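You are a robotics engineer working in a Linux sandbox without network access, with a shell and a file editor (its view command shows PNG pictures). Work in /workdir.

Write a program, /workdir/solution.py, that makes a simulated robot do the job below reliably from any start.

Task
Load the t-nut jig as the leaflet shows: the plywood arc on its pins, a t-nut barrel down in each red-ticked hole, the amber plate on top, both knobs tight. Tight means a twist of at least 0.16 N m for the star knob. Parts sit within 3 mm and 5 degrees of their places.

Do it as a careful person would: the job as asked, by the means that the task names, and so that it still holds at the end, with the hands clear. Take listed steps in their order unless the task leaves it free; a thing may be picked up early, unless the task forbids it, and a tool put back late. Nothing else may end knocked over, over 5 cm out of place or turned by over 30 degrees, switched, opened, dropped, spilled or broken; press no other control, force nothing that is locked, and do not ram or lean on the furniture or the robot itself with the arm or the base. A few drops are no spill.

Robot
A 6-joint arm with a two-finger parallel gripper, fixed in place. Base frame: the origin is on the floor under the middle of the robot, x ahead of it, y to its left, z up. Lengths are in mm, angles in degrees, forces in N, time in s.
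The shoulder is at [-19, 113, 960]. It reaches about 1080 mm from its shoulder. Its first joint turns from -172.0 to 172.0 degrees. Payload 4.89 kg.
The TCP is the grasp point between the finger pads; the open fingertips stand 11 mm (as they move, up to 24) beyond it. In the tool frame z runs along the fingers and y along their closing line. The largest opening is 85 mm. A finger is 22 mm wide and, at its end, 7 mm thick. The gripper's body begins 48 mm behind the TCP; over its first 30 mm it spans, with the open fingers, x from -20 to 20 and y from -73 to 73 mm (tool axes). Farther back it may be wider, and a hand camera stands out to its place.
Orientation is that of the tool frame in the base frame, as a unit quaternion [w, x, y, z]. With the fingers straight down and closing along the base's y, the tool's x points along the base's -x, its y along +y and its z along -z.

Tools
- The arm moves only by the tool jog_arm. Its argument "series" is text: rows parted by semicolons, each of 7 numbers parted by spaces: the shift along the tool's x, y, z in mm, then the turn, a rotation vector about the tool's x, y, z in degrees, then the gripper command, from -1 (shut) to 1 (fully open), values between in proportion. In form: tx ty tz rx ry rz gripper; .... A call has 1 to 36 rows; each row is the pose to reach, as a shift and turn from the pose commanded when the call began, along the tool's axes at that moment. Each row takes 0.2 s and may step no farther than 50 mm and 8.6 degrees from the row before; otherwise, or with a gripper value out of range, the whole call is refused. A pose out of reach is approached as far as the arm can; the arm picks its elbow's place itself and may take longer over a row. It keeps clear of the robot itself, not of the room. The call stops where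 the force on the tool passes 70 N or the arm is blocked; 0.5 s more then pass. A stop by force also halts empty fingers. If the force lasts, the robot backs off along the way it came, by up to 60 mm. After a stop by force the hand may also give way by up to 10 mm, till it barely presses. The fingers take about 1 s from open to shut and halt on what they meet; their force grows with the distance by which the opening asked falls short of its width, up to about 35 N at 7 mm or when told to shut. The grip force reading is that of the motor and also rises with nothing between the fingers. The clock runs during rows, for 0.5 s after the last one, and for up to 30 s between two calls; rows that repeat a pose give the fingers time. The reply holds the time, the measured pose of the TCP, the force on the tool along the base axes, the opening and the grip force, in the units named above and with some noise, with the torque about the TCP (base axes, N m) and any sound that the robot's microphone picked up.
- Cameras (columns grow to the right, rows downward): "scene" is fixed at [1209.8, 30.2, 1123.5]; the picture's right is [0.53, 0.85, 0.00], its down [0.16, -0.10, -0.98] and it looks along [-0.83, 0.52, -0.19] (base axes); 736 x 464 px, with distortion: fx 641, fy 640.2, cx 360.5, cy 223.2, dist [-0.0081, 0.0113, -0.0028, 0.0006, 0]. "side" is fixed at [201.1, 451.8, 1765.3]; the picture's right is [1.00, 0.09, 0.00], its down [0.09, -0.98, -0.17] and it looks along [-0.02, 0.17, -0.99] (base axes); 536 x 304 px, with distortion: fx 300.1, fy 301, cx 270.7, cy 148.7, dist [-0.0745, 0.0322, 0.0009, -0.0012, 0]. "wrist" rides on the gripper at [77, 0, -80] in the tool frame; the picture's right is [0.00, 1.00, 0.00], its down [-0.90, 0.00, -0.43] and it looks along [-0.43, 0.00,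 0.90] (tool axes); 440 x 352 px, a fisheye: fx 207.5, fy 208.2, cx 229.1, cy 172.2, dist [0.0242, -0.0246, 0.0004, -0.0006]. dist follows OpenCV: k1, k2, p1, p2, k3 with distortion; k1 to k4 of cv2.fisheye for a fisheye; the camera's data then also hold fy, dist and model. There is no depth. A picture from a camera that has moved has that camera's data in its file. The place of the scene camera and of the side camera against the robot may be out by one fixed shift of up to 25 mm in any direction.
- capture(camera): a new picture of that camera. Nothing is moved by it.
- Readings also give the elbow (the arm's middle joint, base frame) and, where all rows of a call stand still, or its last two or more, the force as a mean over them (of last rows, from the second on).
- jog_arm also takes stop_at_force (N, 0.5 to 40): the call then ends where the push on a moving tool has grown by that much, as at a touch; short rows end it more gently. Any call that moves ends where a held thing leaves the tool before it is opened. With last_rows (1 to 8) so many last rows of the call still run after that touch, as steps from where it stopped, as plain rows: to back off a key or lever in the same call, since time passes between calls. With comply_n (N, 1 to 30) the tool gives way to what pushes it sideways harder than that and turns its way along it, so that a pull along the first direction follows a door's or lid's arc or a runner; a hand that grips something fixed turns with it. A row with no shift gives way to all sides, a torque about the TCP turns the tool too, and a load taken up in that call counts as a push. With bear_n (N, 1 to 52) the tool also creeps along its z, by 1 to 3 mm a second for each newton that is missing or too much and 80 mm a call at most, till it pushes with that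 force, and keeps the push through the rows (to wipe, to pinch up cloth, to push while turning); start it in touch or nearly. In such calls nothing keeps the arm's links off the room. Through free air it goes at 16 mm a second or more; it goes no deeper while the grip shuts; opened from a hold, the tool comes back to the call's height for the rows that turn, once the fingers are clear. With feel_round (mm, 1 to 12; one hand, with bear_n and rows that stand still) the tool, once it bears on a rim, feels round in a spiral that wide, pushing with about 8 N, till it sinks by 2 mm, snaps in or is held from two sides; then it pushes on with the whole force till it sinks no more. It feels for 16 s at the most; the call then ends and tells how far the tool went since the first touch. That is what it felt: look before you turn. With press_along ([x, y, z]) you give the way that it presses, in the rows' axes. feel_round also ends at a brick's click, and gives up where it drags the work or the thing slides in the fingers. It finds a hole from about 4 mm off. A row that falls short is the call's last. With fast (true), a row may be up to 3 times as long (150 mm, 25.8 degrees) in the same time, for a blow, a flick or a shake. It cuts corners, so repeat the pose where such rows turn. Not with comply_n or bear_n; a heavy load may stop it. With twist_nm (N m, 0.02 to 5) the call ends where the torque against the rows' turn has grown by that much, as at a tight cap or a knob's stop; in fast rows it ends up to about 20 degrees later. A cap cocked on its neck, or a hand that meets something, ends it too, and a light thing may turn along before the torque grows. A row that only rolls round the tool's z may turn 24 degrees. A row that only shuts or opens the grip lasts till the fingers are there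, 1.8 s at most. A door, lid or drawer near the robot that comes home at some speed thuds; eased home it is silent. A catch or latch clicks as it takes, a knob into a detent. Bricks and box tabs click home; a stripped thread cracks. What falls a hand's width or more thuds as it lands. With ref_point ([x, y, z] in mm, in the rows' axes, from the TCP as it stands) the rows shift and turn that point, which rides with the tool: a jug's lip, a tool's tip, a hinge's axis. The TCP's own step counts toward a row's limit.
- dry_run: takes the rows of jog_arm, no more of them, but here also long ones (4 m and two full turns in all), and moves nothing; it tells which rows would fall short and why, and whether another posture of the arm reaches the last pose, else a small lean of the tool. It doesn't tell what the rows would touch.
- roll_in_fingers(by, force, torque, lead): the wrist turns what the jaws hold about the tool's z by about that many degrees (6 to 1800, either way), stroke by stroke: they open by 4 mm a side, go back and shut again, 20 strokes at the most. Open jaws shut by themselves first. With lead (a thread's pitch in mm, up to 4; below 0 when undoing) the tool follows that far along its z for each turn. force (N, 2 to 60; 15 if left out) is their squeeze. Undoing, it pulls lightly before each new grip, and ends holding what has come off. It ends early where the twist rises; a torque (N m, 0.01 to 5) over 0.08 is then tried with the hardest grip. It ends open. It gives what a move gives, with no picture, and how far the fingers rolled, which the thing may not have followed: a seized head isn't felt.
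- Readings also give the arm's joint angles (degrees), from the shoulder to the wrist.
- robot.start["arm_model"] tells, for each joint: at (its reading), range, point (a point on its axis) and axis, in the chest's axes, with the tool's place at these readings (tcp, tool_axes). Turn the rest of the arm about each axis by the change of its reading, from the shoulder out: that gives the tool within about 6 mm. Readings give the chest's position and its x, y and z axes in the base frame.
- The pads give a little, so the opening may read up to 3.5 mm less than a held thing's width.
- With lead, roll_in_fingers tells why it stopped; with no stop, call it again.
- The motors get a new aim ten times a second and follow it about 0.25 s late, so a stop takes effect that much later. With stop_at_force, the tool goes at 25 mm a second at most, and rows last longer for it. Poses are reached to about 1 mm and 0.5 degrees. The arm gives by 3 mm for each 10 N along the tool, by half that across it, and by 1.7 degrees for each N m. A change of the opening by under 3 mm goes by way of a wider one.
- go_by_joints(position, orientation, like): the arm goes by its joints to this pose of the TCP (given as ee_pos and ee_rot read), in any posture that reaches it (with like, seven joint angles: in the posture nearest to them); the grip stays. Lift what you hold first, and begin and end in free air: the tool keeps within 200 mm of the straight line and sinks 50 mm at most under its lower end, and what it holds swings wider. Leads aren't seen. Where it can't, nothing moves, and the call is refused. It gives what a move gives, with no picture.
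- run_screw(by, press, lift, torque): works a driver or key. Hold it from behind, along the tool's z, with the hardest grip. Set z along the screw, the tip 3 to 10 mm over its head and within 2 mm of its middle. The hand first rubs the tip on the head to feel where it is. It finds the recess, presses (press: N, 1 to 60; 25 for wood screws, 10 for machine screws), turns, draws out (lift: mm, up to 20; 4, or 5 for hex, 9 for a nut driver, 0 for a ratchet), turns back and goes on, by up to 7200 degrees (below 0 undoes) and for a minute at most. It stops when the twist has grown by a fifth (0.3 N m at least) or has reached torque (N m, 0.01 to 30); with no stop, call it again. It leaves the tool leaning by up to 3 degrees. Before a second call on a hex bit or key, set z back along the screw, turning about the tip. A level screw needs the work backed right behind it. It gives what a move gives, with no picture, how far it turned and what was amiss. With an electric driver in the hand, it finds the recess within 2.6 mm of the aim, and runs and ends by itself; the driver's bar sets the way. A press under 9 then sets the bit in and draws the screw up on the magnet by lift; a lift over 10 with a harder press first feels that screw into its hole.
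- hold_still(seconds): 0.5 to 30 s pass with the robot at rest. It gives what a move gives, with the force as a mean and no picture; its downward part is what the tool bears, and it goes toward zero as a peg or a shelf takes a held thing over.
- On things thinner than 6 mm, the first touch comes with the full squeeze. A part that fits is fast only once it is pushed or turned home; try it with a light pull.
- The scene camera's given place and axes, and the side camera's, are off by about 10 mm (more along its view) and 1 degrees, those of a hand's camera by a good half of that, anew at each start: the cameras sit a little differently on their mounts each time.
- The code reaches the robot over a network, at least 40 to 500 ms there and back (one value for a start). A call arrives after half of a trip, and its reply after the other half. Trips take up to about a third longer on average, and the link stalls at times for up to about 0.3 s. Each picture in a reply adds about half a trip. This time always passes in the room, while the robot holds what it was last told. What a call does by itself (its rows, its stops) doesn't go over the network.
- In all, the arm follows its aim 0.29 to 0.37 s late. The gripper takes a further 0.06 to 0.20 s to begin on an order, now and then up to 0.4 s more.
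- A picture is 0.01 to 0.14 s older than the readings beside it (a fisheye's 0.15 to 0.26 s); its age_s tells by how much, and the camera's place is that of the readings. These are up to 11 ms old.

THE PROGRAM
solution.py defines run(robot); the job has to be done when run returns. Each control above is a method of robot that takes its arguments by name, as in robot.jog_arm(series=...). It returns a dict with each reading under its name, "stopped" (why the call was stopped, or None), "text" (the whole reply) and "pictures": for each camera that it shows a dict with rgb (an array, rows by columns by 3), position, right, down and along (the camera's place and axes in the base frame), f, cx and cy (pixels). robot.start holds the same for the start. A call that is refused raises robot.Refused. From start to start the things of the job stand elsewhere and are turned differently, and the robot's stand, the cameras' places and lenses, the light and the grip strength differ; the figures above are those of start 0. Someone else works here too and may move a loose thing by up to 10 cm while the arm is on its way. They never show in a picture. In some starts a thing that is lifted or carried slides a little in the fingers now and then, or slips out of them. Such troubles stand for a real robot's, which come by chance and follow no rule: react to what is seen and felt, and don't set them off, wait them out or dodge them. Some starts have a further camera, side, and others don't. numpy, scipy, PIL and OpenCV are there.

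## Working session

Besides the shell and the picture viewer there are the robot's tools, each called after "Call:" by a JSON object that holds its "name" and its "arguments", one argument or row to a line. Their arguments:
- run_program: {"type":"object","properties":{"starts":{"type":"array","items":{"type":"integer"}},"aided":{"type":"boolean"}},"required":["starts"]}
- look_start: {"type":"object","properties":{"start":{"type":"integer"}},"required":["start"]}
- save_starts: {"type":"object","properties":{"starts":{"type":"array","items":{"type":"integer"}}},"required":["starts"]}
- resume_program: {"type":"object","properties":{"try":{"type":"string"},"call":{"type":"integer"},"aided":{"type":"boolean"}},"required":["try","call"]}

Start 0 reads:
t: 0.0
ee_pos: [386.6, 391.4, 1023.3]
ee_rot: [0.0, 0.0, 1.0, 0.0]
contact_force: [-0.3, -0.5, -0.3]
ft_torque: [0.03, -0.04, 0.02]
gripper_width: 85.5
finger_force: 0.2
joint angles: [34.9, 2.5, 0.0, 105.2, 107.7, 90.0, 34.9]
elbow: [69.5, 15.7, 1387.6]
chest position: [0.1, 0.0, 960.0]
chest axes: [[1.0, 0.0, 0.0], [0.0, 1.0, 0.0], [0.0, 0.0, 1.0]]
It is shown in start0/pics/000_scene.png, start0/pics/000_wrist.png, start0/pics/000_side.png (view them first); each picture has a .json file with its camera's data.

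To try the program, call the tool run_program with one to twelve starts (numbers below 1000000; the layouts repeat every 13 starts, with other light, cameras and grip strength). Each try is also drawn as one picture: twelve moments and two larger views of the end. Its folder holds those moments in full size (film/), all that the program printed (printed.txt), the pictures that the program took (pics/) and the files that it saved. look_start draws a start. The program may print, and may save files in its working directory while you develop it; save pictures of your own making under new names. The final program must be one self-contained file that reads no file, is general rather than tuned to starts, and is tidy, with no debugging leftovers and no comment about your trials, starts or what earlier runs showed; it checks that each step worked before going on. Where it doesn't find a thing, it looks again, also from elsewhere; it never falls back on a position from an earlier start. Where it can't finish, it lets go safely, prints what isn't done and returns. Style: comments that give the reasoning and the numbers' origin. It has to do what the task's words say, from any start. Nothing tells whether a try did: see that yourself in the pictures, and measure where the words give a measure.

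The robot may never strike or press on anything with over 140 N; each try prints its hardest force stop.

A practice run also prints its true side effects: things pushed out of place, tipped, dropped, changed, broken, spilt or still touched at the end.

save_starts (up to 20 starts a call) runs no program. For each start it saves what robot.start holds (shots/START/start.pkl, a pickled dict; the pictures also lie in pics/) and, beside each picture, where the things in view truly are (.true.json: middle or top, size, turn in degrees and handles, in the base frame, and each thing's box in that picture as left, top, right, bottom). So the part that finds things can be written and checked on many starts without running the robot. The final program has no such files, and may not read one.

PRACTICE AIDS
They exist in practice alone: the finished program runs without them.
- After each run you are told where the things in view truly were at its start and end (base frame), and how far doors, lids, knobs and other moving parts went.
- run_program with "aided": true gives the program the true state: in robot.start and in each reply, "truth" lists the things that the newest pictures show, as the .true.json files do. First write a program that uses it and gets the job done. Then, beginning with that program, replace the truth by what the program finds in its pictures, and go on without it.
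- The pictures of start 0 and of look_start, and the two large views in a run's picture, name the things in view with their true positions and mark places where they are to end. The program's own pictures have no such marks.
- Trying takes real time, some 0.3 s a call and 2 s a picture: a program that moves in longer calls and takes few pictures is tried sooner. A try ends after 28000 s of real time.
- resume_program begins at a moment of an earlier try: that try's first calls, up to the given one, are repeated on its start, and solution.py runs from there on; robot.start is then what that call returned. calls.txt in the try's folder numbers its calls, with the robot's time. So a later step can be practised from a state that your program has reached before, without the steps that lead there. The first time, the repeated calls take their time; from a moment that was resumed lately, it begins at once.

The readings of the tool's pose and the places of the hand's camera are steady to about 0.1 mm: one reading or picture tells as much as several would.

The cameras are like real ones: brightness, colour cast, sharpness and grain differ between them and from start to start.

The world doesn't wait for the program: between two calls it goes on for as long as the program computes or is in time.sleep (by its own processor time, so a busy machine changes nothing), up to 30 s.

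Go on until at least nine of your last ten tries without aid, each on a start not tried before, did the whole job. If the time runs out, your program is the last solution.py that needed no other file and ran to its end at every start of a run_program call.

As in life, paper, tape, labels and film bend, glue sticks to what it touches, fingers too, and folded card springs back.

```bash
cd /workdir; ls -laR . | head -50; for f in start0/pics/*.json; do echo $f; cat $f; echo; done; nproc; python3 -c "import cv2, scipy, numpy; print(cv2.__version__, scipy.__version__, numpy.__version__)"
```

```text
.:
total 16
drwxr-xr-x  4 agent agent 4096 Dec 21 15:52 .
drwxr-xr-x 22 root  root  4096 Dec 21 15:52 ..
drwxr-xr-x  2 agent agent 4096 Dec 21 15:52 pics
drwxr-xr-x  3 agent agent 4096 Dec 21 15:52 start0

./pics:
total 8
drwxr-xr-x 2 agent agent 4096 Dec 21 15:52 .
drwxr-xr-x 4 agent agent 4096 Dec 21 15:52 ..

./start0:
total 12
drwxr-xr-x 3 agent agent 4096 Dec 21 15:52 .
drwxr-xr-x 4 agent agent 4096 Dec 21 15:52 ..
drwxr-xr-x 2 agent agent 4096 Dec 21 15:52 pics

./start0/pics:
total 880
drwxr-xr-x 2 agent agent   4096 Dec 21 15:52 .
drwxr-xr-x 3 agent agent   4096 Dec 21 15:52 ..
-rw-r--r-- 1 agent agent    274 Jan  1  1970 000_scene.json
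-rw-r--r-- 1 agent agent 436005 Jan  1  1970 000_scene.png
-rw-r--r-- 1 agent agent    273 Jan  1  1970 000_side.json
-rw-r--r-- 1 agent agent 228990 Jan  1  1970 000_side.png
-rw-r--r-- 1 agent agent    271 Jan  1  1970 000_wrist.json
-rw-r--r-- 1 agent agent 209241 Jan  1  1970 000_wrist.png
start0/pics/000_scene.json
{"position": [1209.8, 30.2, 1123.5], "right": [0.5339, 0.8456, 0.0], "down": [0.1567, -0.0989, -0.9827], "along": [-0.8309, 0.5246, -0.1853], "f": 641.0, "cx": 360.5, "cy": 223.2, "fy": 640.2, "dist": [-0.0081, 0.0113, -0.0028, 0.0006, 0], "model": "radial", "age_s": 0.102}
start0/pics/000_side.json
{"position": [201.1, 451.8, 1765.3], "right": [0.9961, 0.0883, 0.0], "down": [0.087, -0.9813, -0.1719], "along": [-0.0152, 0.1713, -0.9851], "f": 300.1, "cx": 270.7, "cy": 148.7, "fy": 301.0, "dist": [-0.0745, 0.0322, 0.0009, -0.0012, 0], "model": "radial", "age_s": 0.099}
start0/pics/000_wrist.json
{"position": [310.0, 390.9, 1102.9], "right": [-0.0011, 1.0, -0.0004], "down": [0.9032, 0.0012, 0.4293], "along": [0.4293, 0.0002, -0.9032], "f": 207.5, "cx": 229.1, "cy": 172.2, "fy": 208.2, "dist": [0.0242, -0.0246, 0.0004, -0.0006], "model": "fisheye", "age_s": 0.194}
2
4.12.0 1.16.1 2.3.5
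```

View /workdir/start0/pics/000_scene.png

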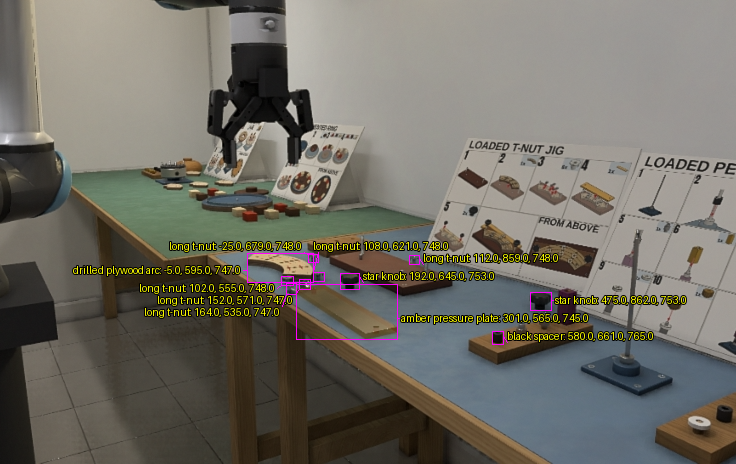

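View /workdir/start0/pics/000_wrist.png

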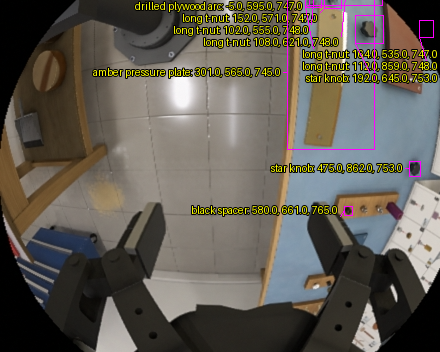

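View /workdir/start0/pics/000_side.png

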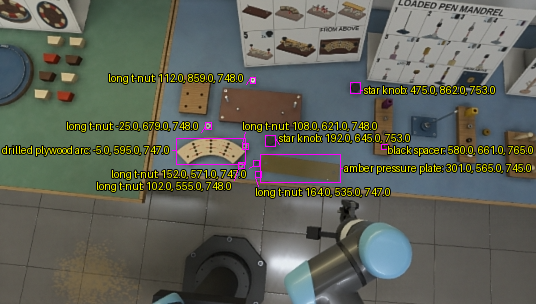

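Call:
{"name": "save_starts", "arguments": {
  "starts": [0,1,2,3,4,5,6,7,8,9,10,11,12]
}}

```text
shots/0: start.pkl, pics/000_scene.true.json, pics/000_wrist.true.json, pics/000_side.true.json
shots/1: start.pkl, pics/000_scene.true.json, pics/000_wrist.true.json, pics/000_side.true.json
shots/2: start.pkl, pics/000_scene.true.json, pics/000_wrist.true.json, pics/000_side.true.json
shots/3: start.pkl, pics/000_scene.true.json, pics/000_wrist.true.json, pics/000_side.true.json
shots/4: start.pkl, pics/000_scene.true.json, pics/000_wrist.true.json, pics/000_side.true.json
shots/5: start.pkl, pics/000_scene.true.json, pics/000_wrist.true.json, pics/000_side.true.json
shots/6: start.pkl, pics/000_scene.true.json, pics/000_wrist.true.json, pics/000_side.true.json
shots/7: start.pkl, pics/000_scene.true.json, pics/000_wrist.true.json, pics/000_side.true.json
shots/8: start.pkl, pics/000_scene.true.json, pics/000_wrist.true.json, pics/000_side.true.json
shots/9: start.pkl, pics/000_scene.true.json, pics/000_wrist.true.json, pics/000_side.true.json
shots/10: start.pkl, pics/000_scene.true.json, pics/000_wrist.true.json, pics/000_side.true.json
shots/11: start.pkl, pics/000_scene.true.json, pics/000_wrist.true.json, pics/000_side.true.json
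shots/12: start.pkl, pics/000_scene.true.json, pics/000_wrist.true.json, pics/000_side.true.json
```

```bash
cd /workdir; ls -R shots | head -40; cat shots/0/pics/*scene*.true.json
```

```text
shots:
0
1
10
11
12
2
3
4
5
6
7
8
9

shots/0:
pics
start.pkl

shots/0/pics:
000_scene.json
000_scene.png
000_scene.true.json
000_side.json
000_side.png
000_side.true.json
000_wrist.json
000_wrist.png
000_wrist.true.json

shots/1:
pics
start.pkl

shots/1/pics:
000_scene.json
000_scene.png
000_scene.true.json
000_side.json
000_side.png
{"time_s": 0.0, "things": [{"name": "drilled plywood arc", "centre": [-5.0, 595.0, 747.0], "size": [235.0, 90.0, 15.0], "yaw": 5.0, "tilt": 0, "foot_top_z": [740.0, 755.0], "box": [247, 253, 313, 282]}, {"name": "long t-nut", "centre": [152.0, 571.0, 747.0], "size": [22.0, 22.0, 15.0], "yaw": 85.0, "tilt": 63, "foot_top_z": [730.0, 764.0], "box": [299, 279, 310, 289]}, {"name": "long t-nut", "centre": [102.0, 555.0, 748.0], "size": [22.0, 22.0, 15.0], "yaw": 55.0, "tilt": 0, "foot_top_z": [740.0, 755.0], "box": [281, 276, 293, 285]}, {"name": "long t-nut", "centre": [108.0, 621.0, 748.0], "size": [22.0, 22.0, 15.0], "yaw": 160.0, "tilt": 0, "foot_top_z": [740.0, 755.0], "box": [313, 272, 324, 281]}, {"name": "long t-nut", "centre": [164.0, 535.0, 747.0], "size": [22.0, 22.0, 15.0], "yaw": 126.0, "tilt": 62, "foot_top_z": [729.0, 764.0], "box": [286, 283, 296, 294]}, {"name": "long t-nut", "centre": [-25.0, 679.0, 748.0], "size": [22.0, 22.0, 15.0], "yaw": 130.0, "tilt": 0, "foot_top_z": [740.0, 755.0], "box": [308, 254, 318, 262]}, {"name": "long t-nut", "centre": [112.0, 859.0, 748.0], "size": [22.0, 22.0, 15.0], "yaw": -41.0, "tilt": 0, "foot_top_z": [740.0, 755.0], "box": [409, 255, 419, 264]}, {"name": "amber pressure plate", "centre": [301.0, 565.0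, 745.0], "size": [266.0, 58.0, 10.0], "yaw": 177.0, "tilt": 0, "foot_top_z": [740.0, 750.0], "box": [296, 284, 397, 339]}, {"name": "star knob", "centre": [475.0, 862.0, 753.0], "size": [35.0, 35.0, 26.0], "yaw": -97.0, "tilt": 0, "foot_top_z": [740.0, 766.0], "box": [530, 292, 551, 310]}, {"name": "star knob", "centre": [192.0, 645.0, 753.0], "size": [35.0, 35.0, 26.0], "yaw": 15.0, "tilt": 0, "foot_top_z": [740.0, 766.0], "box": [340, 273, 359, 289]}, {"name": "black spacer", "centre": [580.0, 661.0, 765.0], "size": [15.0, 15.0, 14.0], "yaw": 0.0, "tilt": 0, "foot_top_z": [758.0, 772.0], "box": [492, 331, 503, 344]}]}
```

```bash
cd /workdir; cat > /tmp/a.py <<'E'
import pickle, json, numpy as np
d=pickle.load(open('shots/0/start.pkl','rb'))
for k,v in d.items():
    if k=='pictures':
        for c,p in v.items(): print(c,{kk:(vv if kk!='rgb' else vv.shape) for kk,vv in p.items()})
    else: print(k,v)
for s in range(13):
    d=pickle.load(open(f'shots/{s}/start.pkl','rb'))
    print('=====',s,d['ee_pos'],d['ee_rot'],list(d['pictures']), d.get('joint angles'), d.get('chest position'))
    for c,p in d['pictures'].items(): print('   ',c,p['rgb'].shape,p['position'],p['along'],p['f'])
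    seen={}
    for c in d['pictures']:
        for t in json.load(open(f'shots/{s}/pics/000_{c}.true.json'))['things']:
            seen[(t['name'],tuple(t['centre']))]=t
    for k,t in sorted(seen.items()): print('  ',t['name'],t['centre'],t['size'],t['yaw'],t['tilt'],{k:v for k,v in t.items() if k not in('name','centre','size','yaw','tilt','box','foot_top_z')})
E
python3 /tmp/a.py
```

```text
stopped None
text t: 0.0
ee_pos: [386.6, 391.4, 1023.3]
ee_rot: [0.0, 0.0, 1.0, 0.0]
contact_force: [-0.3, -0.5, -0.3]
ft_torque: [0.03, -0.04, 0.02]
gripper_width: 85.5
finger_force: 0.2
joint angles: [34.9, 2.5, 0.0, 105.2, 107.7, 90.0, 34.9]
elbow: [69.5, 15.7, 1387.6]
chest position: [0.1, 0.0, 960.0]
chest axes: [[1.0, 0.0, 0.0], [0.0, 1.0, 0.0], [0.0, 0.0, 1.0]]
t 0.0
ee_pos [386.6, 391.4, 1023.3]
ee_rot [0.0, 0.0, 1.0, 0.0]
contact_force [-0.3, -0.5, -0.3]
ft_torque [0.03, -0.04, 0.02]
gripper_width 85.5
finger_force 0.2
joint angles [34.9, 2.5, 0.0, 105.2, 107.7, 90.0, 34.9]
elbow [69.5, 15.7, 1387.6]
chest position [0.1, 0.0, 960.0]
chest axes [[1.0, 0.0, 0.0], [0.0, 1.0, 0.0], [0.0, 0.0, 1.0]]
scene {'position': array([1209.8,   30.2, 1123.5]), 'right': array([0.5339, 0.8456, 0.    ]), 'down': array([ 0.1567, -0.0989, -0.9827]), 'along': array([-0.8309,  0.5246, -0.1853]), 'f': 641.0, 'cx': 360.5, 'cy': 223.2, 'fy': 640.2, 'dist': array([-0.0081,  0.0113, -0.0028,  0.0006,  0.    ]), 'model': 'radial', 'age_s': 0.102, 'rgb': (464, 736, 3)}
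wrist {'position': array([ 310. ,  390.9, 1102.9]), 'right': array([-1.1e-03,  1.0e+00, -4.0e-04]), 'down': array([0.9032, 0.0012, 0.4293]), 'along': array([ 4.293e-01,  2.000e-04, -9.032e-01]), 'f': 207.5, 'cx': 229.1, 'cy': 172.2, 'fy': 208.2, 'dist': array([ 0.0242, -0.0246,  0.0004, -0.0006]), 'model': 'fisheye', 'age_s': 0.194, 'rgb': (352, 440, 3)}
side {'position': array([ 201.1,  451.8, 1765.3]), 'right': array([0.9961, 0.0883, 0.    ]), 'down': array([ 0.087 , -0.9813, -0.1719]), 'along': array([-0.0152,  0.1713, -0.9851]), 'f': 300.1, 'cx': 270.7, 'cy': 148.7, 'fy': 301.0, 'dist': array([-0.0745,  0.0322,  0.0009, -0.0012,  0.    ]), 'model': 'radial', 'age_s': 0.099, 'rgb': (304, 536, 3)}
arm_model {'at': [34.92, 2.48, 0.0, 105.24, 107.71, 90.0, 34.9], 'range': [[-170.0, 170.0], [-95.0, 112.0], [0.0, 0.0], [2.0, 164.0], [-66.0, 273.0], [-170.0, 170.0], [-175.0, 175.0]], 'point': [[60.0, 0.0, 0.0], [-19.0, 113.2, 0.0], [-19.0, 113.2, 0.0], [71.0, 16.2, 424.6], [377.2, 230.0, 305.3], [304.5, 334.1, 305.3], [386.5, 391.4, 205.3]], 'axis': [[0.0, 0.0, 1.0], [-0.5724, 0.82, 0.0], [0.0, 0.0, 0.0], [-0.5724, 0.82, 0.0], [0.5724, -0.82, 0.0], [-0.82, -0.5724, 0.0], [-0.0001, 0.0, -1.0]], 'slides': [False, False, False, False, False, False, False], 'tcp': [386.5, 391.4, 63.3], 'tool_axes': [[-1.0, -0.0003, 0.0001], [-0.0003, 1.0, 0.0], [-0.0001, 0.0, -1.0]]}
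===== 0 [386.6, 391.4, 1023.3] [0.0, 0.0, 1.0, 0.0] ['scene', 'wrist', 'side'] [34.9, 2.5, 0.0, 105.2, 107.7, 90.0, 34.9] [0.1, 0.0, 960.0]
    scene (464, 736, 3) [1209.8   30.2 1123.5] [-0.8309  0.5246 -0.1853] 641.0
    wrist (352, 440, 3) [ 310.   390.9 1102.9] [ 4.293e-01  2.000e-04 -9.032e-01] 207.5
    side (304, 536, 3) [ 201.1  451.8 1765.3] [-0.0152  0.1713 -0.9851] 300.1
   amber pressure plate [301.0, 565.0, 745.0] [266.0, 58.0, 10.0] 177.0 0 {}
   black spacer [580.0, 661.0, 765.0] [15.0, 15.0, 14.0] 0.0 0 {}
   drilled plywood arc [-5.0, 595.0, 747.0] [235.0, 90.0, 15.0] 5.0 0 {}
   long t-nut [-25.0, 679.0, 748.0] [22.0, 22.0, 15.0] 130.0 0 {}
   long t-nut [102.0, 555.0, 748.0] [22.0, 22.0, 15.0] 55.0 0 {}
   long t-nut [108.0, 621.0, 748.0] [22.0, 22.0, 15.0] 160.0 0 {}
   long t-nut [112.0, 859.0, 748.0] [22.0, 22.0, 15.0] -41.0 0 {}
   long t-nut [152.0, 571.0, 747.0] [22.0, 22.0, 15.0] 85.0 63 {}
   long t-nut [164.0, 535.0, 747.0] [22.0, 22.0, 15.0] 126.0 62 {}
   star knob [192.0, 645.0, 753.0] [35.0, 35.0, 26.0] 15.0 0 {}
   star knob [475.0, 862.0, 753.0] [35.0, 35.0, 26.0] -97.0 0 {}
===== 1 [620.6, -34.2, 1006.3] [0.0, 0.0, 1.0, 0.0] ['scene', 'wrist', 'side'] [-17.3, 10.2, 0.0, 99.1, 109.4, 90.0, -17.3] [0.0, 0.3, 960.2]
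    scene (464, 736, 3) [  17.5  812.9 1218.8] [ 0.7132 -0.5441 -0.442 ] 569.3
    wrist (352, 440, 3) [ 543.2  -34.5 1085.7] [ 4.306e-01 -5.000e-04 -9.026e-01] 207.5
    side (304, 536, 3) [ 542.2  190.1 1739.8] [ 0.0502  0.2757 -0.9599] 375.1
   amber pressure plate [737.0, 196.0, 745.0] [266.0, 58.0, 10.0] -30.0 0 {}
   black spacer [948.0, 57.0, 765.0] [15.0, 15.0, 14.0] -45.0 0 {}
   drilled plywood arc [481.0, 458.0, 747.0] [235.0, 90.0, 15.0] -40.0 0 {}
   long t-nut [423.0, 564.0, 748.0] [22.0, 22.0, 15.0] 107.0 0 {}
   long t-nut [467.0, 546.0, 748.0] [22.0, 22.0, 15.0] 170.0 0 {}
   long t-nut [471.0, 422.0, 747.0] [22.0, 22.0, 15.0] -76.0 63 {}
   long t-nut [512.0, 505.0, 748.0] [22.0, 22.0, 15.0] 95.0 0 {}
   long t-nut [517.0, 335.0, 748.0] [22.0, 22.0, 15.0] 84.0 180 {}
   long t-nut [680.0, 585.0, 748.0] [22.0, 22.0, 15.0] -34.0 0 {}
   star knob [950.0, 244.0, 753.0] [35.0, 35.0, 26.0] 24.0 0 {}
   star knob [961.0, 345.0, 753.0] [35.0, 35.0, 26.0] -137.0 0 {}
===== 2 [-95.9, 492.8, 1056.1] [0.0, 0.0, 1.0, 0.0] ['scene', 'wrist', 'side'] [92.5, 2.3, 0.0, 100.5, 102.7, 90.0, 92.5] [-0.1, 0.0, 960.0]
    scene (464, 736, 3) [1074.   302.1 1065.1] [-0.8661  0.4361 -0.2442] 612.2
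    wrist (352, 440, 3) [-173.   492.3 1135.8] [ 4.302e-01  1.000e-04 -9.027e-01] 207.5
    side (304, 536, 3) [ 329.9  543.7 1780.7] [-0.0107  0.1054 -0.9944] 291.8
   amber pressure plate [562.0, 628.0, 745.0] [266.0, 58.0, 10.0] 4.0 0 {}
   drilled plywood arc [128.0, 680.0, 747.0] [235.0, 90.0, 15.0] 1.0 0 {}
   long t-nut [15.0, 844.0, 748.0] [22.0, 22.0, 15.0] -176.0 0 {}
   long t-nut [180.0, 578.0, 748.0] [22.0, 22.0, 15.0] -98.0 0 {}
   long t-nut [247.0, 886.0, 748.0] [22.0, 22.0, 15.0] 160.0 0 {}
   long t-nut [316.0, 564.0, 748.0] [22.0, 22.0, 15.0] 176.0 0 {}
   long t-nut [341.0, 636.0, 748.0] [22.0, 22.0, 15.0] -61.0 0 {}
   long t-nut [352.0, 720.0, 748.0] [22.0, 22.0, 15.0] 42.0 0 {}
   star knob [571.0, 843.0, 753.0] [35.0, 35.0, 26.0] -9.0 0 {}
   star knob [615.0, 771.0, 753.0] [35.0, 35.0, 26.0] 103.0 0 {}
===== 3 [385.6, 244.4, 1056.3] [0.0, 0.0, 1.0, 0.0] ['scene', 'wrist', 'side'] [17.7, -13.7, 0.0, 114.6, 101.0, 90.0, 17.7] [0.0, -0.1, 960.0]
    scene (464, 736, 3) [ 321.6  836.7 1056.3] [ 0.4258 -0.8805 -0.2084] 641.0
    wrist (352, 440, 3) [ 309.   244.  1136.1] [ 4.302e-01 -1.000e-04 -9.027e-01] 207.5
    side (304, 536, 3) [ 426.9  -19.6 1757.9] [ 0.3463  0.1288 -0.9292] 381.8
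   amber pressure plate [687.0, -155.0, 745.0] [266.0, 58.0, 10.0] -66.0 0 {}
   drilled plywood arc [648.0, 226.0, 747.0] [235.0, 90.0, 15.0] -95.0 0 {}
   long t-nut [576.0, 162.0, 748.0] [22.0, 22.0, 15.0] -12.0 0 {}
   long t-nut [598.0, 75.0, 748.0] [22.0, 22.0, 15.0] -39.0 0 {}
   long t-nut [682.0, 140.0, 748.0] [22.0, 22.0, 15.0] -37.0 0 {}
   long t-nut [724.0, 225.0, 748.0] [22.0, 22.0, 15.0] -151.0 0 {}
   long t-nut [836.0, 385.0, 748.0] [22.0, 22.0, 15.0] 14.0 0 {}
   long t-nut [982.0, 316.0, 748.0] [22.0, 22.0, 15.0] 12.0 0 {}
   star knob [830.0, -237.0, 753.0] [35.0, 35.0, 26.0] 140.0 0 {}
   star knob [888.0, -185.0, 753.0] [35.0, 35.0, 26.0] -1.0 0 {}
===== 4 [322.8, -466.5, 1035.2] [0.0, 0.0, 1.0, 0.0] ['scene', 'wrist', 'side'] [-75.1, 5.5, 0.0, 100.2, 105.7, 90.0, -75.1] [-0.0, 0.0, 960.2]
    scene (464, 736, 3) [ 791.1  308.  1178.4] [-0.2965 -0.8826 -0.3647] 620.7
    wrist (352, 440, 3) [ 246.  -466.9 1114.9] [ 0.4289  0.0011 -0.9033] 207.5
    side (304, 536, 3) [ 456.5 -415.4 1766. ] [ 0.0925 -0.0278 -0.9953] 330.5
   amber pressure plate [344.0, -593.0, 745.0] [266.0, 58.0, 10.0] -163.0 0 {}
   black spacer [234.0, -771.0, 765.0] [15.0, 15.0, 14.0] -135.0 0 {}
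   drilled plywood arc [645.0, -332.0, 747.0] [235.0, 90.0, 15.0] -139.0 0 {}
   end bushing [268.0, -805.0, 767.0] [16.0, 16.0, 18.0] -135.0 0 {}
   long t-nut [479.0, -361.0, 748.0] [22.0, 22.0, 15.0] -30.0 0 {}
   long t-nut [600.0, -248.0, 748.0] [22.0, 22.0, 15.0] 156.0 0 {}
   long t-nut [707.0, -541.0, 748.0] [22.0, 22.0, 15.0] 29.0 0 {}
   long t-nut [730.0, -448.0, 747.0] [22.0, 22.0, 15.0] -97.0 63 {}
   long t-nut [801.0, -274.0, 748.0] [22.0, 22.0, 15.0] 117.0 0 {}
   long t-nut [851.0, -287.0, 748.0] [22.0, 22.0, 15.0] -77.0 0 {}
   star knob [386.0, -779.0, 753.0] [35.0, 35.0, 26.0] -13.0 0 {}
   star knob [475.0, -736.0, 753.0] [35.0, 35.0, 26.0] 144.0 0 {}
===== 5 [433.7, -362.3, 1108.9] [0.0, 0.0, 1.0, 0.0] ['scene', 'wrist', 'side'] [-59.0, 1.7, 0.0, 93.3, 94.9, 90.0, -59.0] [-0.0, 0.0, 960.1]
    scene (464, 736, 3) [1151.1 -412.6 1259.7] [-0.8561 -0.1682 -0.4886] 558.0
    wrist (352, 440, 3) [ 356.3 -362.7 1188.6] [ 0.4305  0.0016 -0.9026] 207.5
    side (304, 536, 3) [ 408.9 -501.8 1770.5] [-0.0064 -0.0925 -0.9957] 293.6
   amber pressure plate [190.0, -593.0, 745.0] [266.0, 58.0, 10.0] 1.0 0 {}
   drilled plywood arc [598.0, -584.0, 747.0] [235.0, 90.0, 15.0] 169.0 0 {}
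   long t-nut [418.0, -574.0, 748.0] [22.0, 22.0, 15.0] 34.0 0 {}
   long t-nut [506.0, -683.0, 748.0] [22.0, 22.0, 15.0] 164.0 0 {}
   long t-nut [554.0, -708.0, 748.0] [22.0, 22.0, 15.0] 106.0 0 {}
   long t-nut [574.0, -531.0, 748.0] [22.0, 22.0, 15.0] 167.0 0 {}
   long t-nut [688.0, -637.0, 748.0] [22.0, 22.0, 15.0] 162.0 0 {}
   long t-nut [721.0, -688.0, 748.0] [22.0, 22.0, 15.0] 95.0 0 {}
   star knob [79.0, -785.0, 753.0] [35.0, 35.0, 26.0] -13.0 0 {}
   star knob [378.0, -652.0, 753.0] [35.0, 35.0, 26.0] -146.0 0 {}
===== 6 [-111.9, 444.1, 1093.8] [0.0, 0.0, 1.0, 0.001] ['scene', 'wrist', 'side'] [94.8, -4.4, 0.0, 101.4, 97.1, 90.0, 94.8] [0.1, -0.1, 960.1]
    scene (464, 736, 3) [-552.3  586.9 1202.1] [ 0.927   0.0448 -0.3724] 641.0
    wrist (352, 440, 3) [-189.   443.7 1173.6] [ 0.4305  0.0015 -0.9026] 207.5
    side (304, 536, 3) [ 423.7  521.4 1797.9] [-0.1578  0.0841 -0.9839] 300.0
   amber pressure plate [555.0, 590.0, 745.0] [266.0, 58.0, 10.0] 1.0 0 {}
   drilled plywood arc [232.0, 613.0, 747.0] [235.0, 90.0, 15.0] 2.0 0 {}
   long t-nut [15.0, 716.0, 748.0] [22.0, 22.0, 15.0] -146.0 0 {}
   long t-nut [137.0, 664.0, 748.0] [22.0, 22.0, 15.0] 176.0 0 {}
   long t-nut [219.0, 556.0, 748.0] [22.0, 22.0, 15.0] 17.0 0 {}
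   long t-nut [315.0, 850.0, 748.0] [22.0, 22.0, 15.0] -44.0 0 {}
   long t-nut [340.0, 525.0, 748.0] [22.0, 22.0, 15.0] 139.0 0 {}
   long t-nut [454.0, 657.0, 748.0] [22.0, 22.0, 15.0] 161.0 0 {}
   star knob [454.0, 870.0, 753.0] [35.0, 35.0, 26.0] -95.0 0 {}
   star knob [549.0, 789.0, 753.0] [35.0, 35.0, 26.0] -81.0 0 {}
===== 7 [29.0, 432.4, 1027.8] [0.0, 0.0, 1.0, 0.0] ['scene', 'wrist', 'side'] [76.1, -8.6, 0.0, 115.0, 106.3, 90.0, 76.1] [0.1, 0.3, 959.9]
    scene (464, 736, 3) [ 899.7  272.2 1265.8] [-0.7744  0.4124 -0.4799] 571.8
    wrist (352, 440, 3) [ -47.6  431.9 1107.3] [ 0.4297 -0.002  -0.903 ] 207.5
    side (304, 536, 3) [ 185.4  496.8 1764.3] [ 0.0201  0.1514 -0.9883] 325.8
   amber pressure plate [451.0, 648.0, 745.0] [266.0, 58.0, 10.0] 179.0 0 {}
   drilled plywood arc [128.0, 599.0, 747.0] [235.0, 90.0, 15.0] -13.0 0 {}
   long t-nut [-142.0, 699.0, 748.0] [22.0, 22.0, 15.0] 132.0 0 {}
   long t-nut [-88.0, 884.0, 748.0] [22.0, 22.0, 15.0] 17.0 0 {}
   long t-nut [97.0, 666.0, 748.0] [22.0, 22.0, 15.0] -140.0 0 {}
   long t-nut [134.0, 846.0, 748.0] [22.0, 22.0, 15.0] -88.0 0 {}
   long t-nut [213.0, 874.0, 748.0] [22.0, 22.0, 15.0] 40.0 0 {}
   long t-nut [345.0, 687.0, 748.0] [22.0, 22.0, 15.0] -137.0 0 {}
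   star knob [439.0, 838.0, 753.0] [35.0, 35.0, 26.0] -29.0 0 {}
   star knob [502.0, 770.0, 753.0] [35.0, 35.0, 26.0] 122.0 0 {}
===== 8 [238.6, 561.8, 1103.8] [0.0, 0.0, 1.0, 0.0] ['scene', 'wrist', 'side'] [59.2, 11.3, 0.0, 83.2, 94.5, 90.0, 59.2] [-0.1, -0.1, 960.3]
    scene (464, 736, 3) [ 952.3 -838.6 1237.6] [-0.3136  0.9023 -0.2957] 641.0
    wrist (352, 440, 3) [ 161.7  562.3 1183.3] [ 0.4309 -0.     -0.9024] 207.5
    side (304, 536, 3) [ 419.   173.9 1793.8] [ 0.1259  0.1063 -0.9863] 350.1
   amber pressure plate [750.0, 84.0, 745.0] [266.0, 58.0, 10.0] 162.0 0 {}
   drilled plywood arc [423.0, 357.0, 747.0] [235.0, 90.0, 15.0] -48.0 0 {}
   long t-nut [418.0, 564.0, 748.0] [22.0, 22.0, 15.0] 147.0 0 {}
   long t-nut [436.0, 459.0, 748.0] [22.0, 22.0, 15.0] 100.0 0 {}
   long t-nut [457.0, 206.0, 748.0] [22.0, 22.0, 15.0] -82.0 0 {}
   long t-nut [470.0, 577.0, 748.0] [22.0, 22.0, 15.0] -59.0 0 {}
   long t-nut [549.0, 204.0, 748.0] [22.0, 22.0, 15.0] 171.0 0 {}
   long t-nut [588.0, 612.0, 748.0] [22.0, 22.0, 15.0] -115.0 0 {}
   padauk wedge [168.0, 812.0, 752.0] [52.0, 30.0, 24.0] -45.0 0 {}
   star knob [830.0, 307.0, 753.0] [35.0, 35.0, 26.0] 126.0 0 {}
   star knob [874.0, 236.0, 753.0] [35.0, 35.0, 26.0] -56.0 0 {}
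===== 9 [-182.4, 477.9, 1102.4] [0.0, 0.0, 1.0, 0.0] ['scene', 'wrist', 'side'] [102.4, 3.9, 0.0, 91.9, 95.8, 90.0, 102.4] [-0.2, -0.1, 960.0]
    scene (464, 736, 3) [-583.7  307.8 1058.1] [ 0.9287  0.3119 -0.2007] 641.0
    wrist (352, 440, 3) [-259.   477.6 1182. ] [ 0.4292  0.0017 -0.9032] 207.5
    side (304, 536, 3) [ 238.7  383.2 1776.5] [ 0.0433  0.2188 -0.9748] 334.2
   amber pressure plate [505.0, 541.0, 745.0] [266.0, 58.0, 10.0] -10.0 0 {}
   drilled plywood arc [43.0, 593.0, 747.0] [235.0, 90.0, 15.0] 180.0 0 {}
   long t-nut [133.0, 510.0, 748.0] [22.0, 22.0, 15.0] -20.0 0 {}
   long t-nut [138.0, 680.0, 748.0] [22.0, 22.0, 15.0] -10.0 0 {}
   long t-nut [152.0, 765.0, 747.0] [22.0, 22.0, 15.0] 66.0 63 {}
   long t-nut [190.0, 549.0, 748.0] [22.0, 22.0, 15.0] -78.0 0 {}
   long t-nut [201.0, 816.0, 748.0] [22.0, 22.0, 15.0] -135.0 0 {}
   long t-nut [275.0, 503.0, 748.0] [22.0, 22.0, 15.0] 129.0 0 {}
   star knob [471.0, 631.0, 753.0] [35.0, 35.0, 26.0] 23.0 0 {}
   star knob [496.0, 752.0, 753.0] [35.0, 35.0, 26.0] -155.0 0 {}
===== 10 [-53.5, 541.6, 1008.7] [0.0, 0.0, 1.0, 0.0] ['scene', 'wrist', 'side'] [87.8, 9.0, 0.0, 100.3, 109.3, 90.0, 87.8] [0.1, -0.0, 960.0]
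    scene (464, 736, 3) [-477.8  273.8 1061.6] [ 0.836   0.4858 -0.255 ] 641.0
    wrist (352, 440, 3) [-130.   541.9 1088. ] [ 4.296e-01  2.000e-04 -9.031e-01] 207.5
    side (304, 536, 3) [ 103.3  456.2 1722.2] [ 0.1255  0.2714 -0.9542] 375.7
   amber pressure plate [440.0, 597.0, 745.0] [266.0, 58.0, 10.0] 5.0 0 {}
   drilled plywood arc [86.0, 615.0, 747.0] [235.0, 90.0, 15.0] -7.0 0 {}
   long t-nut [-89.0, 832.0, 748.0] [22.0, 22.0, 15.0] -169.0 0 {}
   long t-nut [-85.0, 790.0, 748.0] [22.0, 22.0, 15.0] -175.0 0 {}
   long t-nut [57.0, 887.0, 748.0] [22.0, 22.0, 15.0] 151.0 0 {}
   long t-nut [102.0, 842.0, 748.0] [22.0, 22.0, 15.0] 101.0 0 {}
   long t-nut [241.0, 857.0, 748.0] [22.0, 22.0, 15.0] 109.0 0 {}
   long t-nut [310.0, 626.0, 747.0] [22.0, 22.0, 15.0] 163.0 63 {}
   star knob [499.0, 730.0, 753.0] [35.0, 35.0, 26.0] 162.0 0 {}
   star knob [566.0, 812.0, 753.0] [35.0, 35.0, 26.0] -100.0 0 {}
   t-nut board [15.0, 788.0, 749.0] [96.0, 136.0, 18.0] 0.0 0 {}
===== 11 [239.4, 375.5, 1100.2] [0.0, 0.0, 1.0, 0.0] ['scene', 'wrist', 'side'] [45.7, -13.1, 0.0, 107.8, 94.6, 90.0, 45.7] [0.1, -0.0, 959.9]
    scene (464, 736, 3) [ 638.8 -500.1 1152.7] [-0.0732  0.9565 -0.2823] 641.0
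    wrist (352, 440, 3) [ 162.2  376.1 1179.9] [ 4.309e-01  4.000e-04 -9.024e-01] 207.5
    side (304, 536, 3) [ 465.9   17.2 1731.4] [ 0.0967  0.4348 -0.8953] 381.8
   amber pressure plate [681.0, 260.0, 745.0] [266.0, 58.0, 10.0] -41.0 0 {}
   drilled plywood arc [373.0, 450.0, 747.0] [235.0, 90.0, 15.0] -84.0 0 {}
   long t-nut [425.0, 599.0, 748.0] [22.0, 22.0, 15.0] 93.0 0 {}
   long t-nut [493.0, 344.0, 748.0] [22.0, 22.0, 15.0] 24.0 0 {}
   long t-nut [496.0, 441.0, 748.0] [22.0, 22.0, 15.0] 7.0 0 {}
   long t-nut [547.0, 307.0, 748.0] [22.0, 22.0, 15.0] 59.0 0 {}
   long t-nut [641.0, 577.0, 748.0] [22.0, 22.0, 15.0] 135.0 0 {}
   long t-nut [822.0, 413.0, 748.0] [22.0, 22.0, 15.0] 81.0 0 {}
   star knob [844.0, 217.0, 753.0] [35.0, 35.0, 26.0] 127.0 0 {}
   star knob [930.0, 276.0, 753.0] [35.0, 35.0, 26.0] -178.0 0 {}
===== 12 [-211.6, 508.1, 1107.5] [0.0, 0.0, 1.0, 0.0] ['scene', 'wrist', 'side'] [104.7, 9.4, 0.0, 85.0, 94.4, 90.0, 104.7] [-0.1, 0.1, 960.1]
    scene (464, 736, 3) [-582.2  199.3 1083.4] [ 0.875   0.448  -0.1834] 641.0
    wrist (352, 440, 3) [-288.7  508.2 1186.9] [ 4.300e-01 -2.000e-04 -9.029e-01] 207.5
    side (304, 536, 3) [ 106.1  562.5 1836.5] [ 0.2289  0.1315 -0.9645] 381.8
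   amber pressure plate [467.0, 612.0, 745.0] [266.0, 58.0, 10.0] -170.0 0 {}
   drilled plywood arc [190.0, 614.0, 747.0] [235.0, 90.0, 15.0] 0.0 0 {}
   long t-nut [15.0, 890.0, 748.0] [22.0, 22.0, 15.0] 141.0 0 {}
   long t-nut [72.0, 917.0, 748.0] [22.0, 22.0, 15.0] 117.0 0 {}
   long t-nut [187.0, 818.0, 748.0] [22.0, 22.0, 15.0] 175.0 0 {}
   long t-nut [201.0, 674.0, 748.0] [22.0, 22.0, 15.0] -15.0 0 {}
   long t-nut [253.0, 537.0, 748.0] [22.0, 22.0, 15.0] -5.0 0 {}
   long t-nut [276.0, 843.0, 748.0] [22.0, 22.0, 15.0] -44.0 0 {}
   star knob [570.0, 716.0, 753.0] [35.0, 35.0, 26.0] -117.0 0 {}
   star knob [622.0, 787.0, 753.0] [35.0, 35.0, 26.0] -54.0 0 {}
```

```bash
cd /workdir; mkdir -p v; cat > /tmp/b.py <<'E'
import pickle, cv2, numpy as np
for s in range(13):
    d=pickle.load(open(f'shots/{s}/start.pkl','rb'))
    for c in d['pictures']:
        im=d['pictures'][c]['rgb'][:,:,::-1]
        cv2.imwrite(f'v/s{s}_{c}.png',cv2.resize(im,None,fx=2.5 if c!='scene' else 2,fy=2.5 if c!='scene' else 2,interpolation=cv2.INTER_CUBIC))
E
python3 /tmp/b.py
```

```text
(no output)
```

View /workdir/v/s0_scene.png

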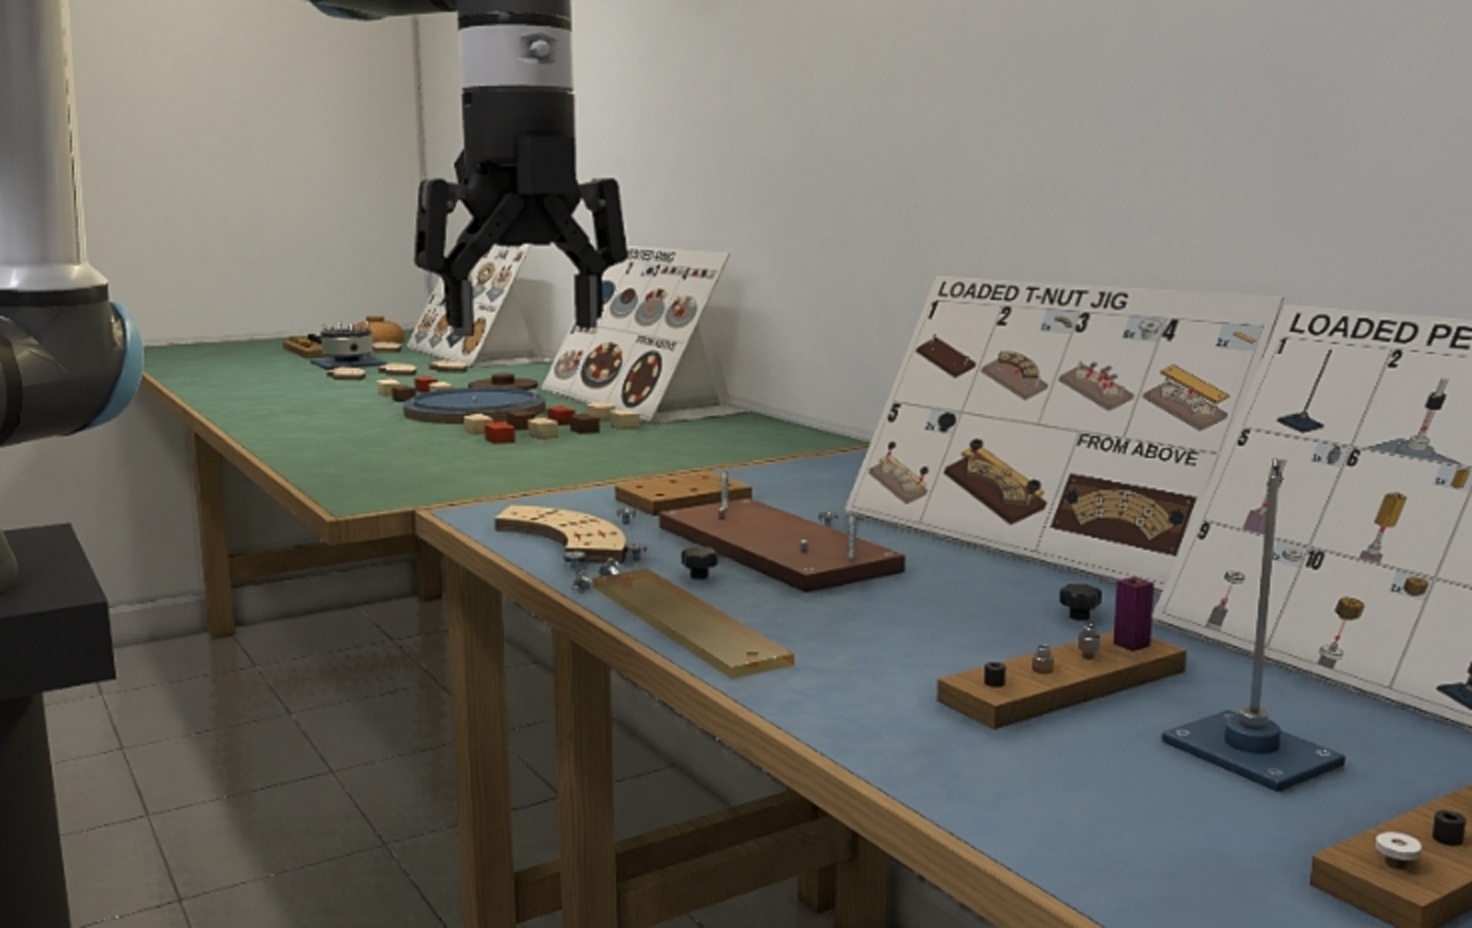

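View /workdir/v/s0_side.png

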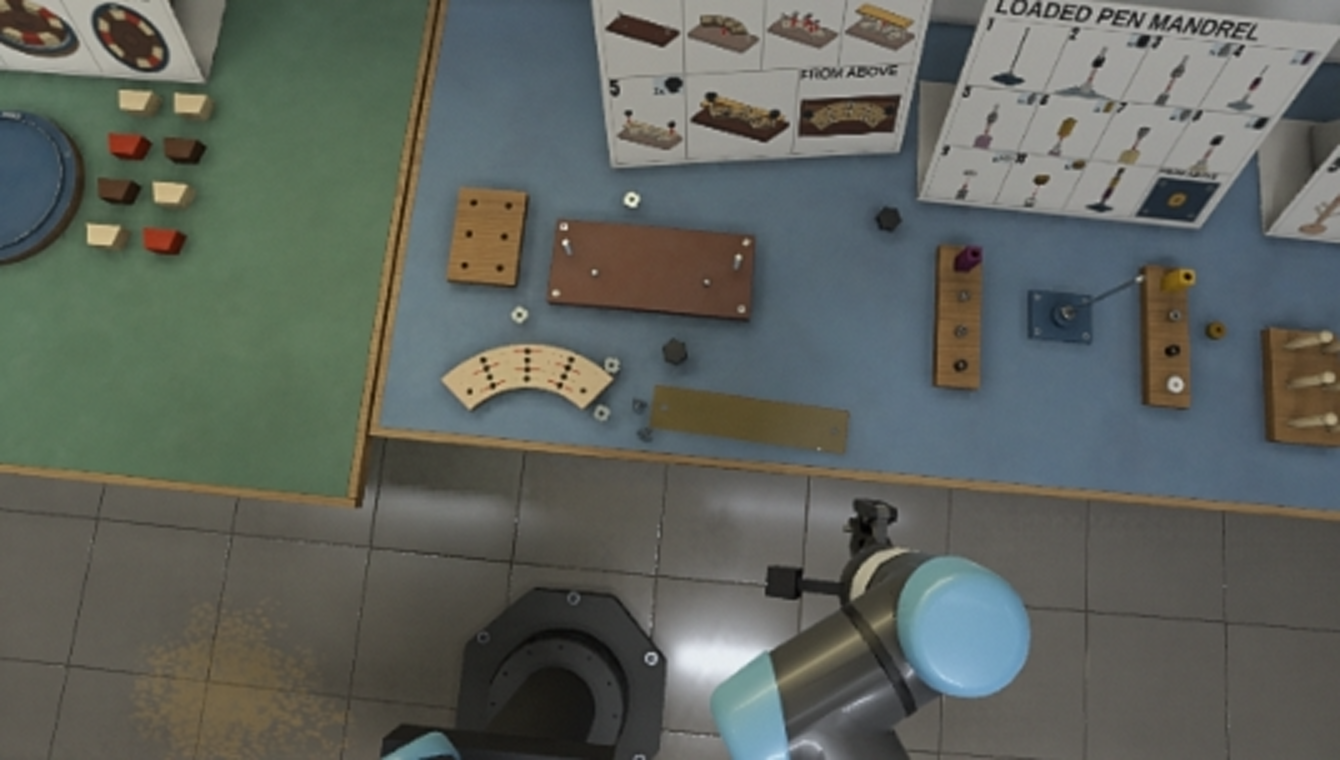

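View /workdir/v/s1_scene.png

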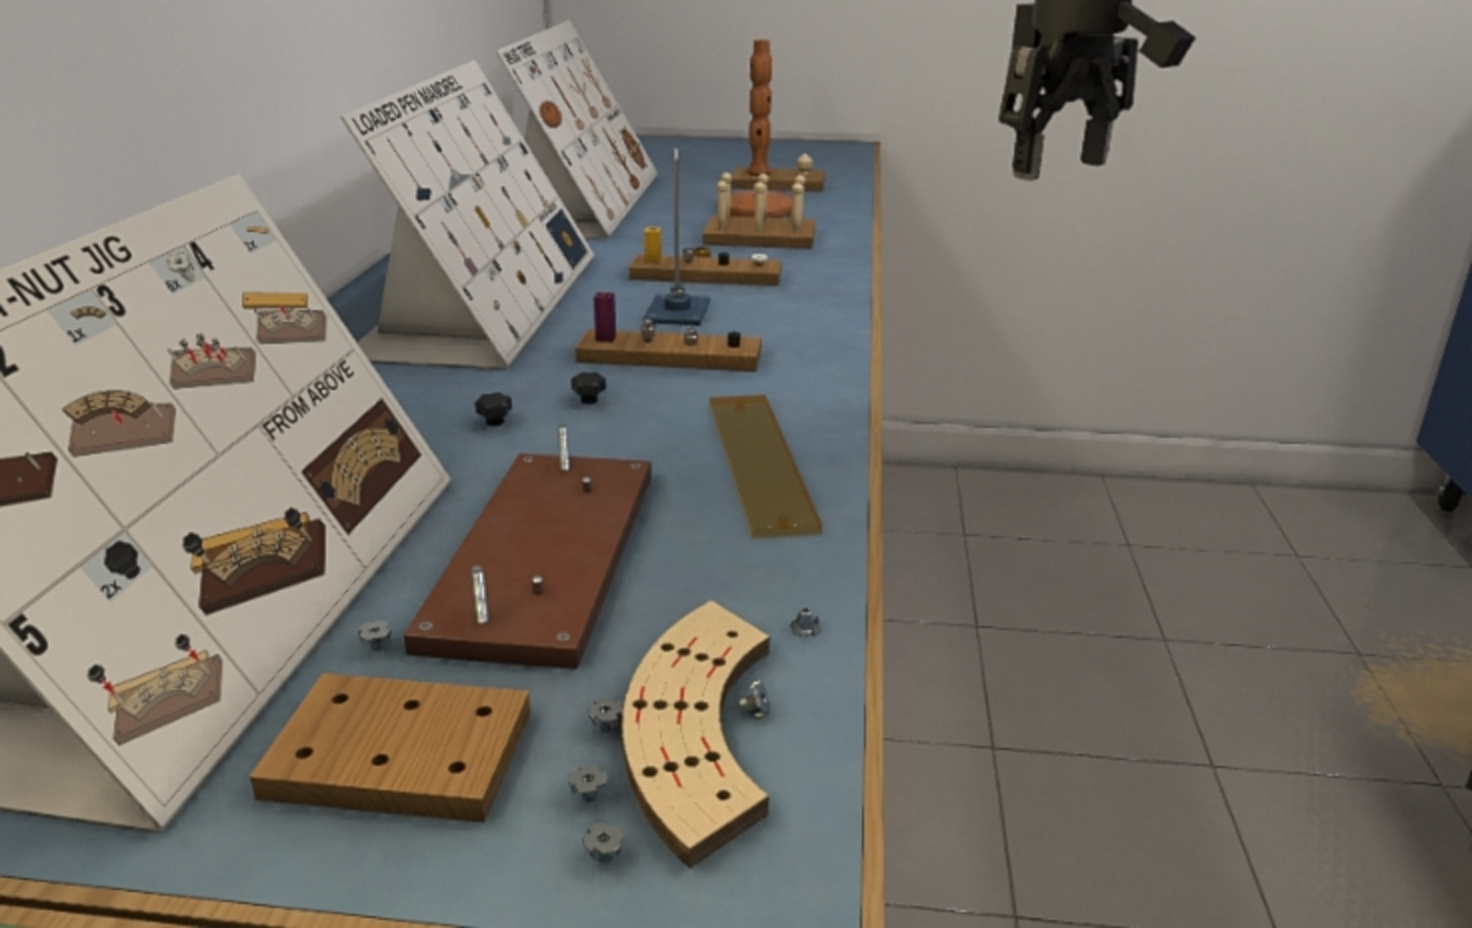

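```bash
cd /workdir; cat > /tmp/b.py <<'E'
import pickle, cv2, numpy as np
ims=[]
for s in range(13):
    d=pickle.load(open(f'shots/{s}/start.pkl','rb'))
    im=d['pictures']['side']['rgb'][:,:,::-1].copy()
    im=cv2.resize(im,None,fx=1.7,fy=1.7,interpolation=cv2.INTER_CUBIC)
    cv2.putText(im,str(s),(10,30),0,1,(0,255,255),2)
    ims.append(im)
ims+= [ims[0]*0]
for k,a in enumerate([ims[1:5],ims[5:9],ims[9:13]]):
    cv2.imwrite(f'v/m{k}.png',np.vstack([np.hstack(a[:2]),np.hstack(a[2:])]))
E
python3 /tmp/b.py
```

```text
(no output)
```

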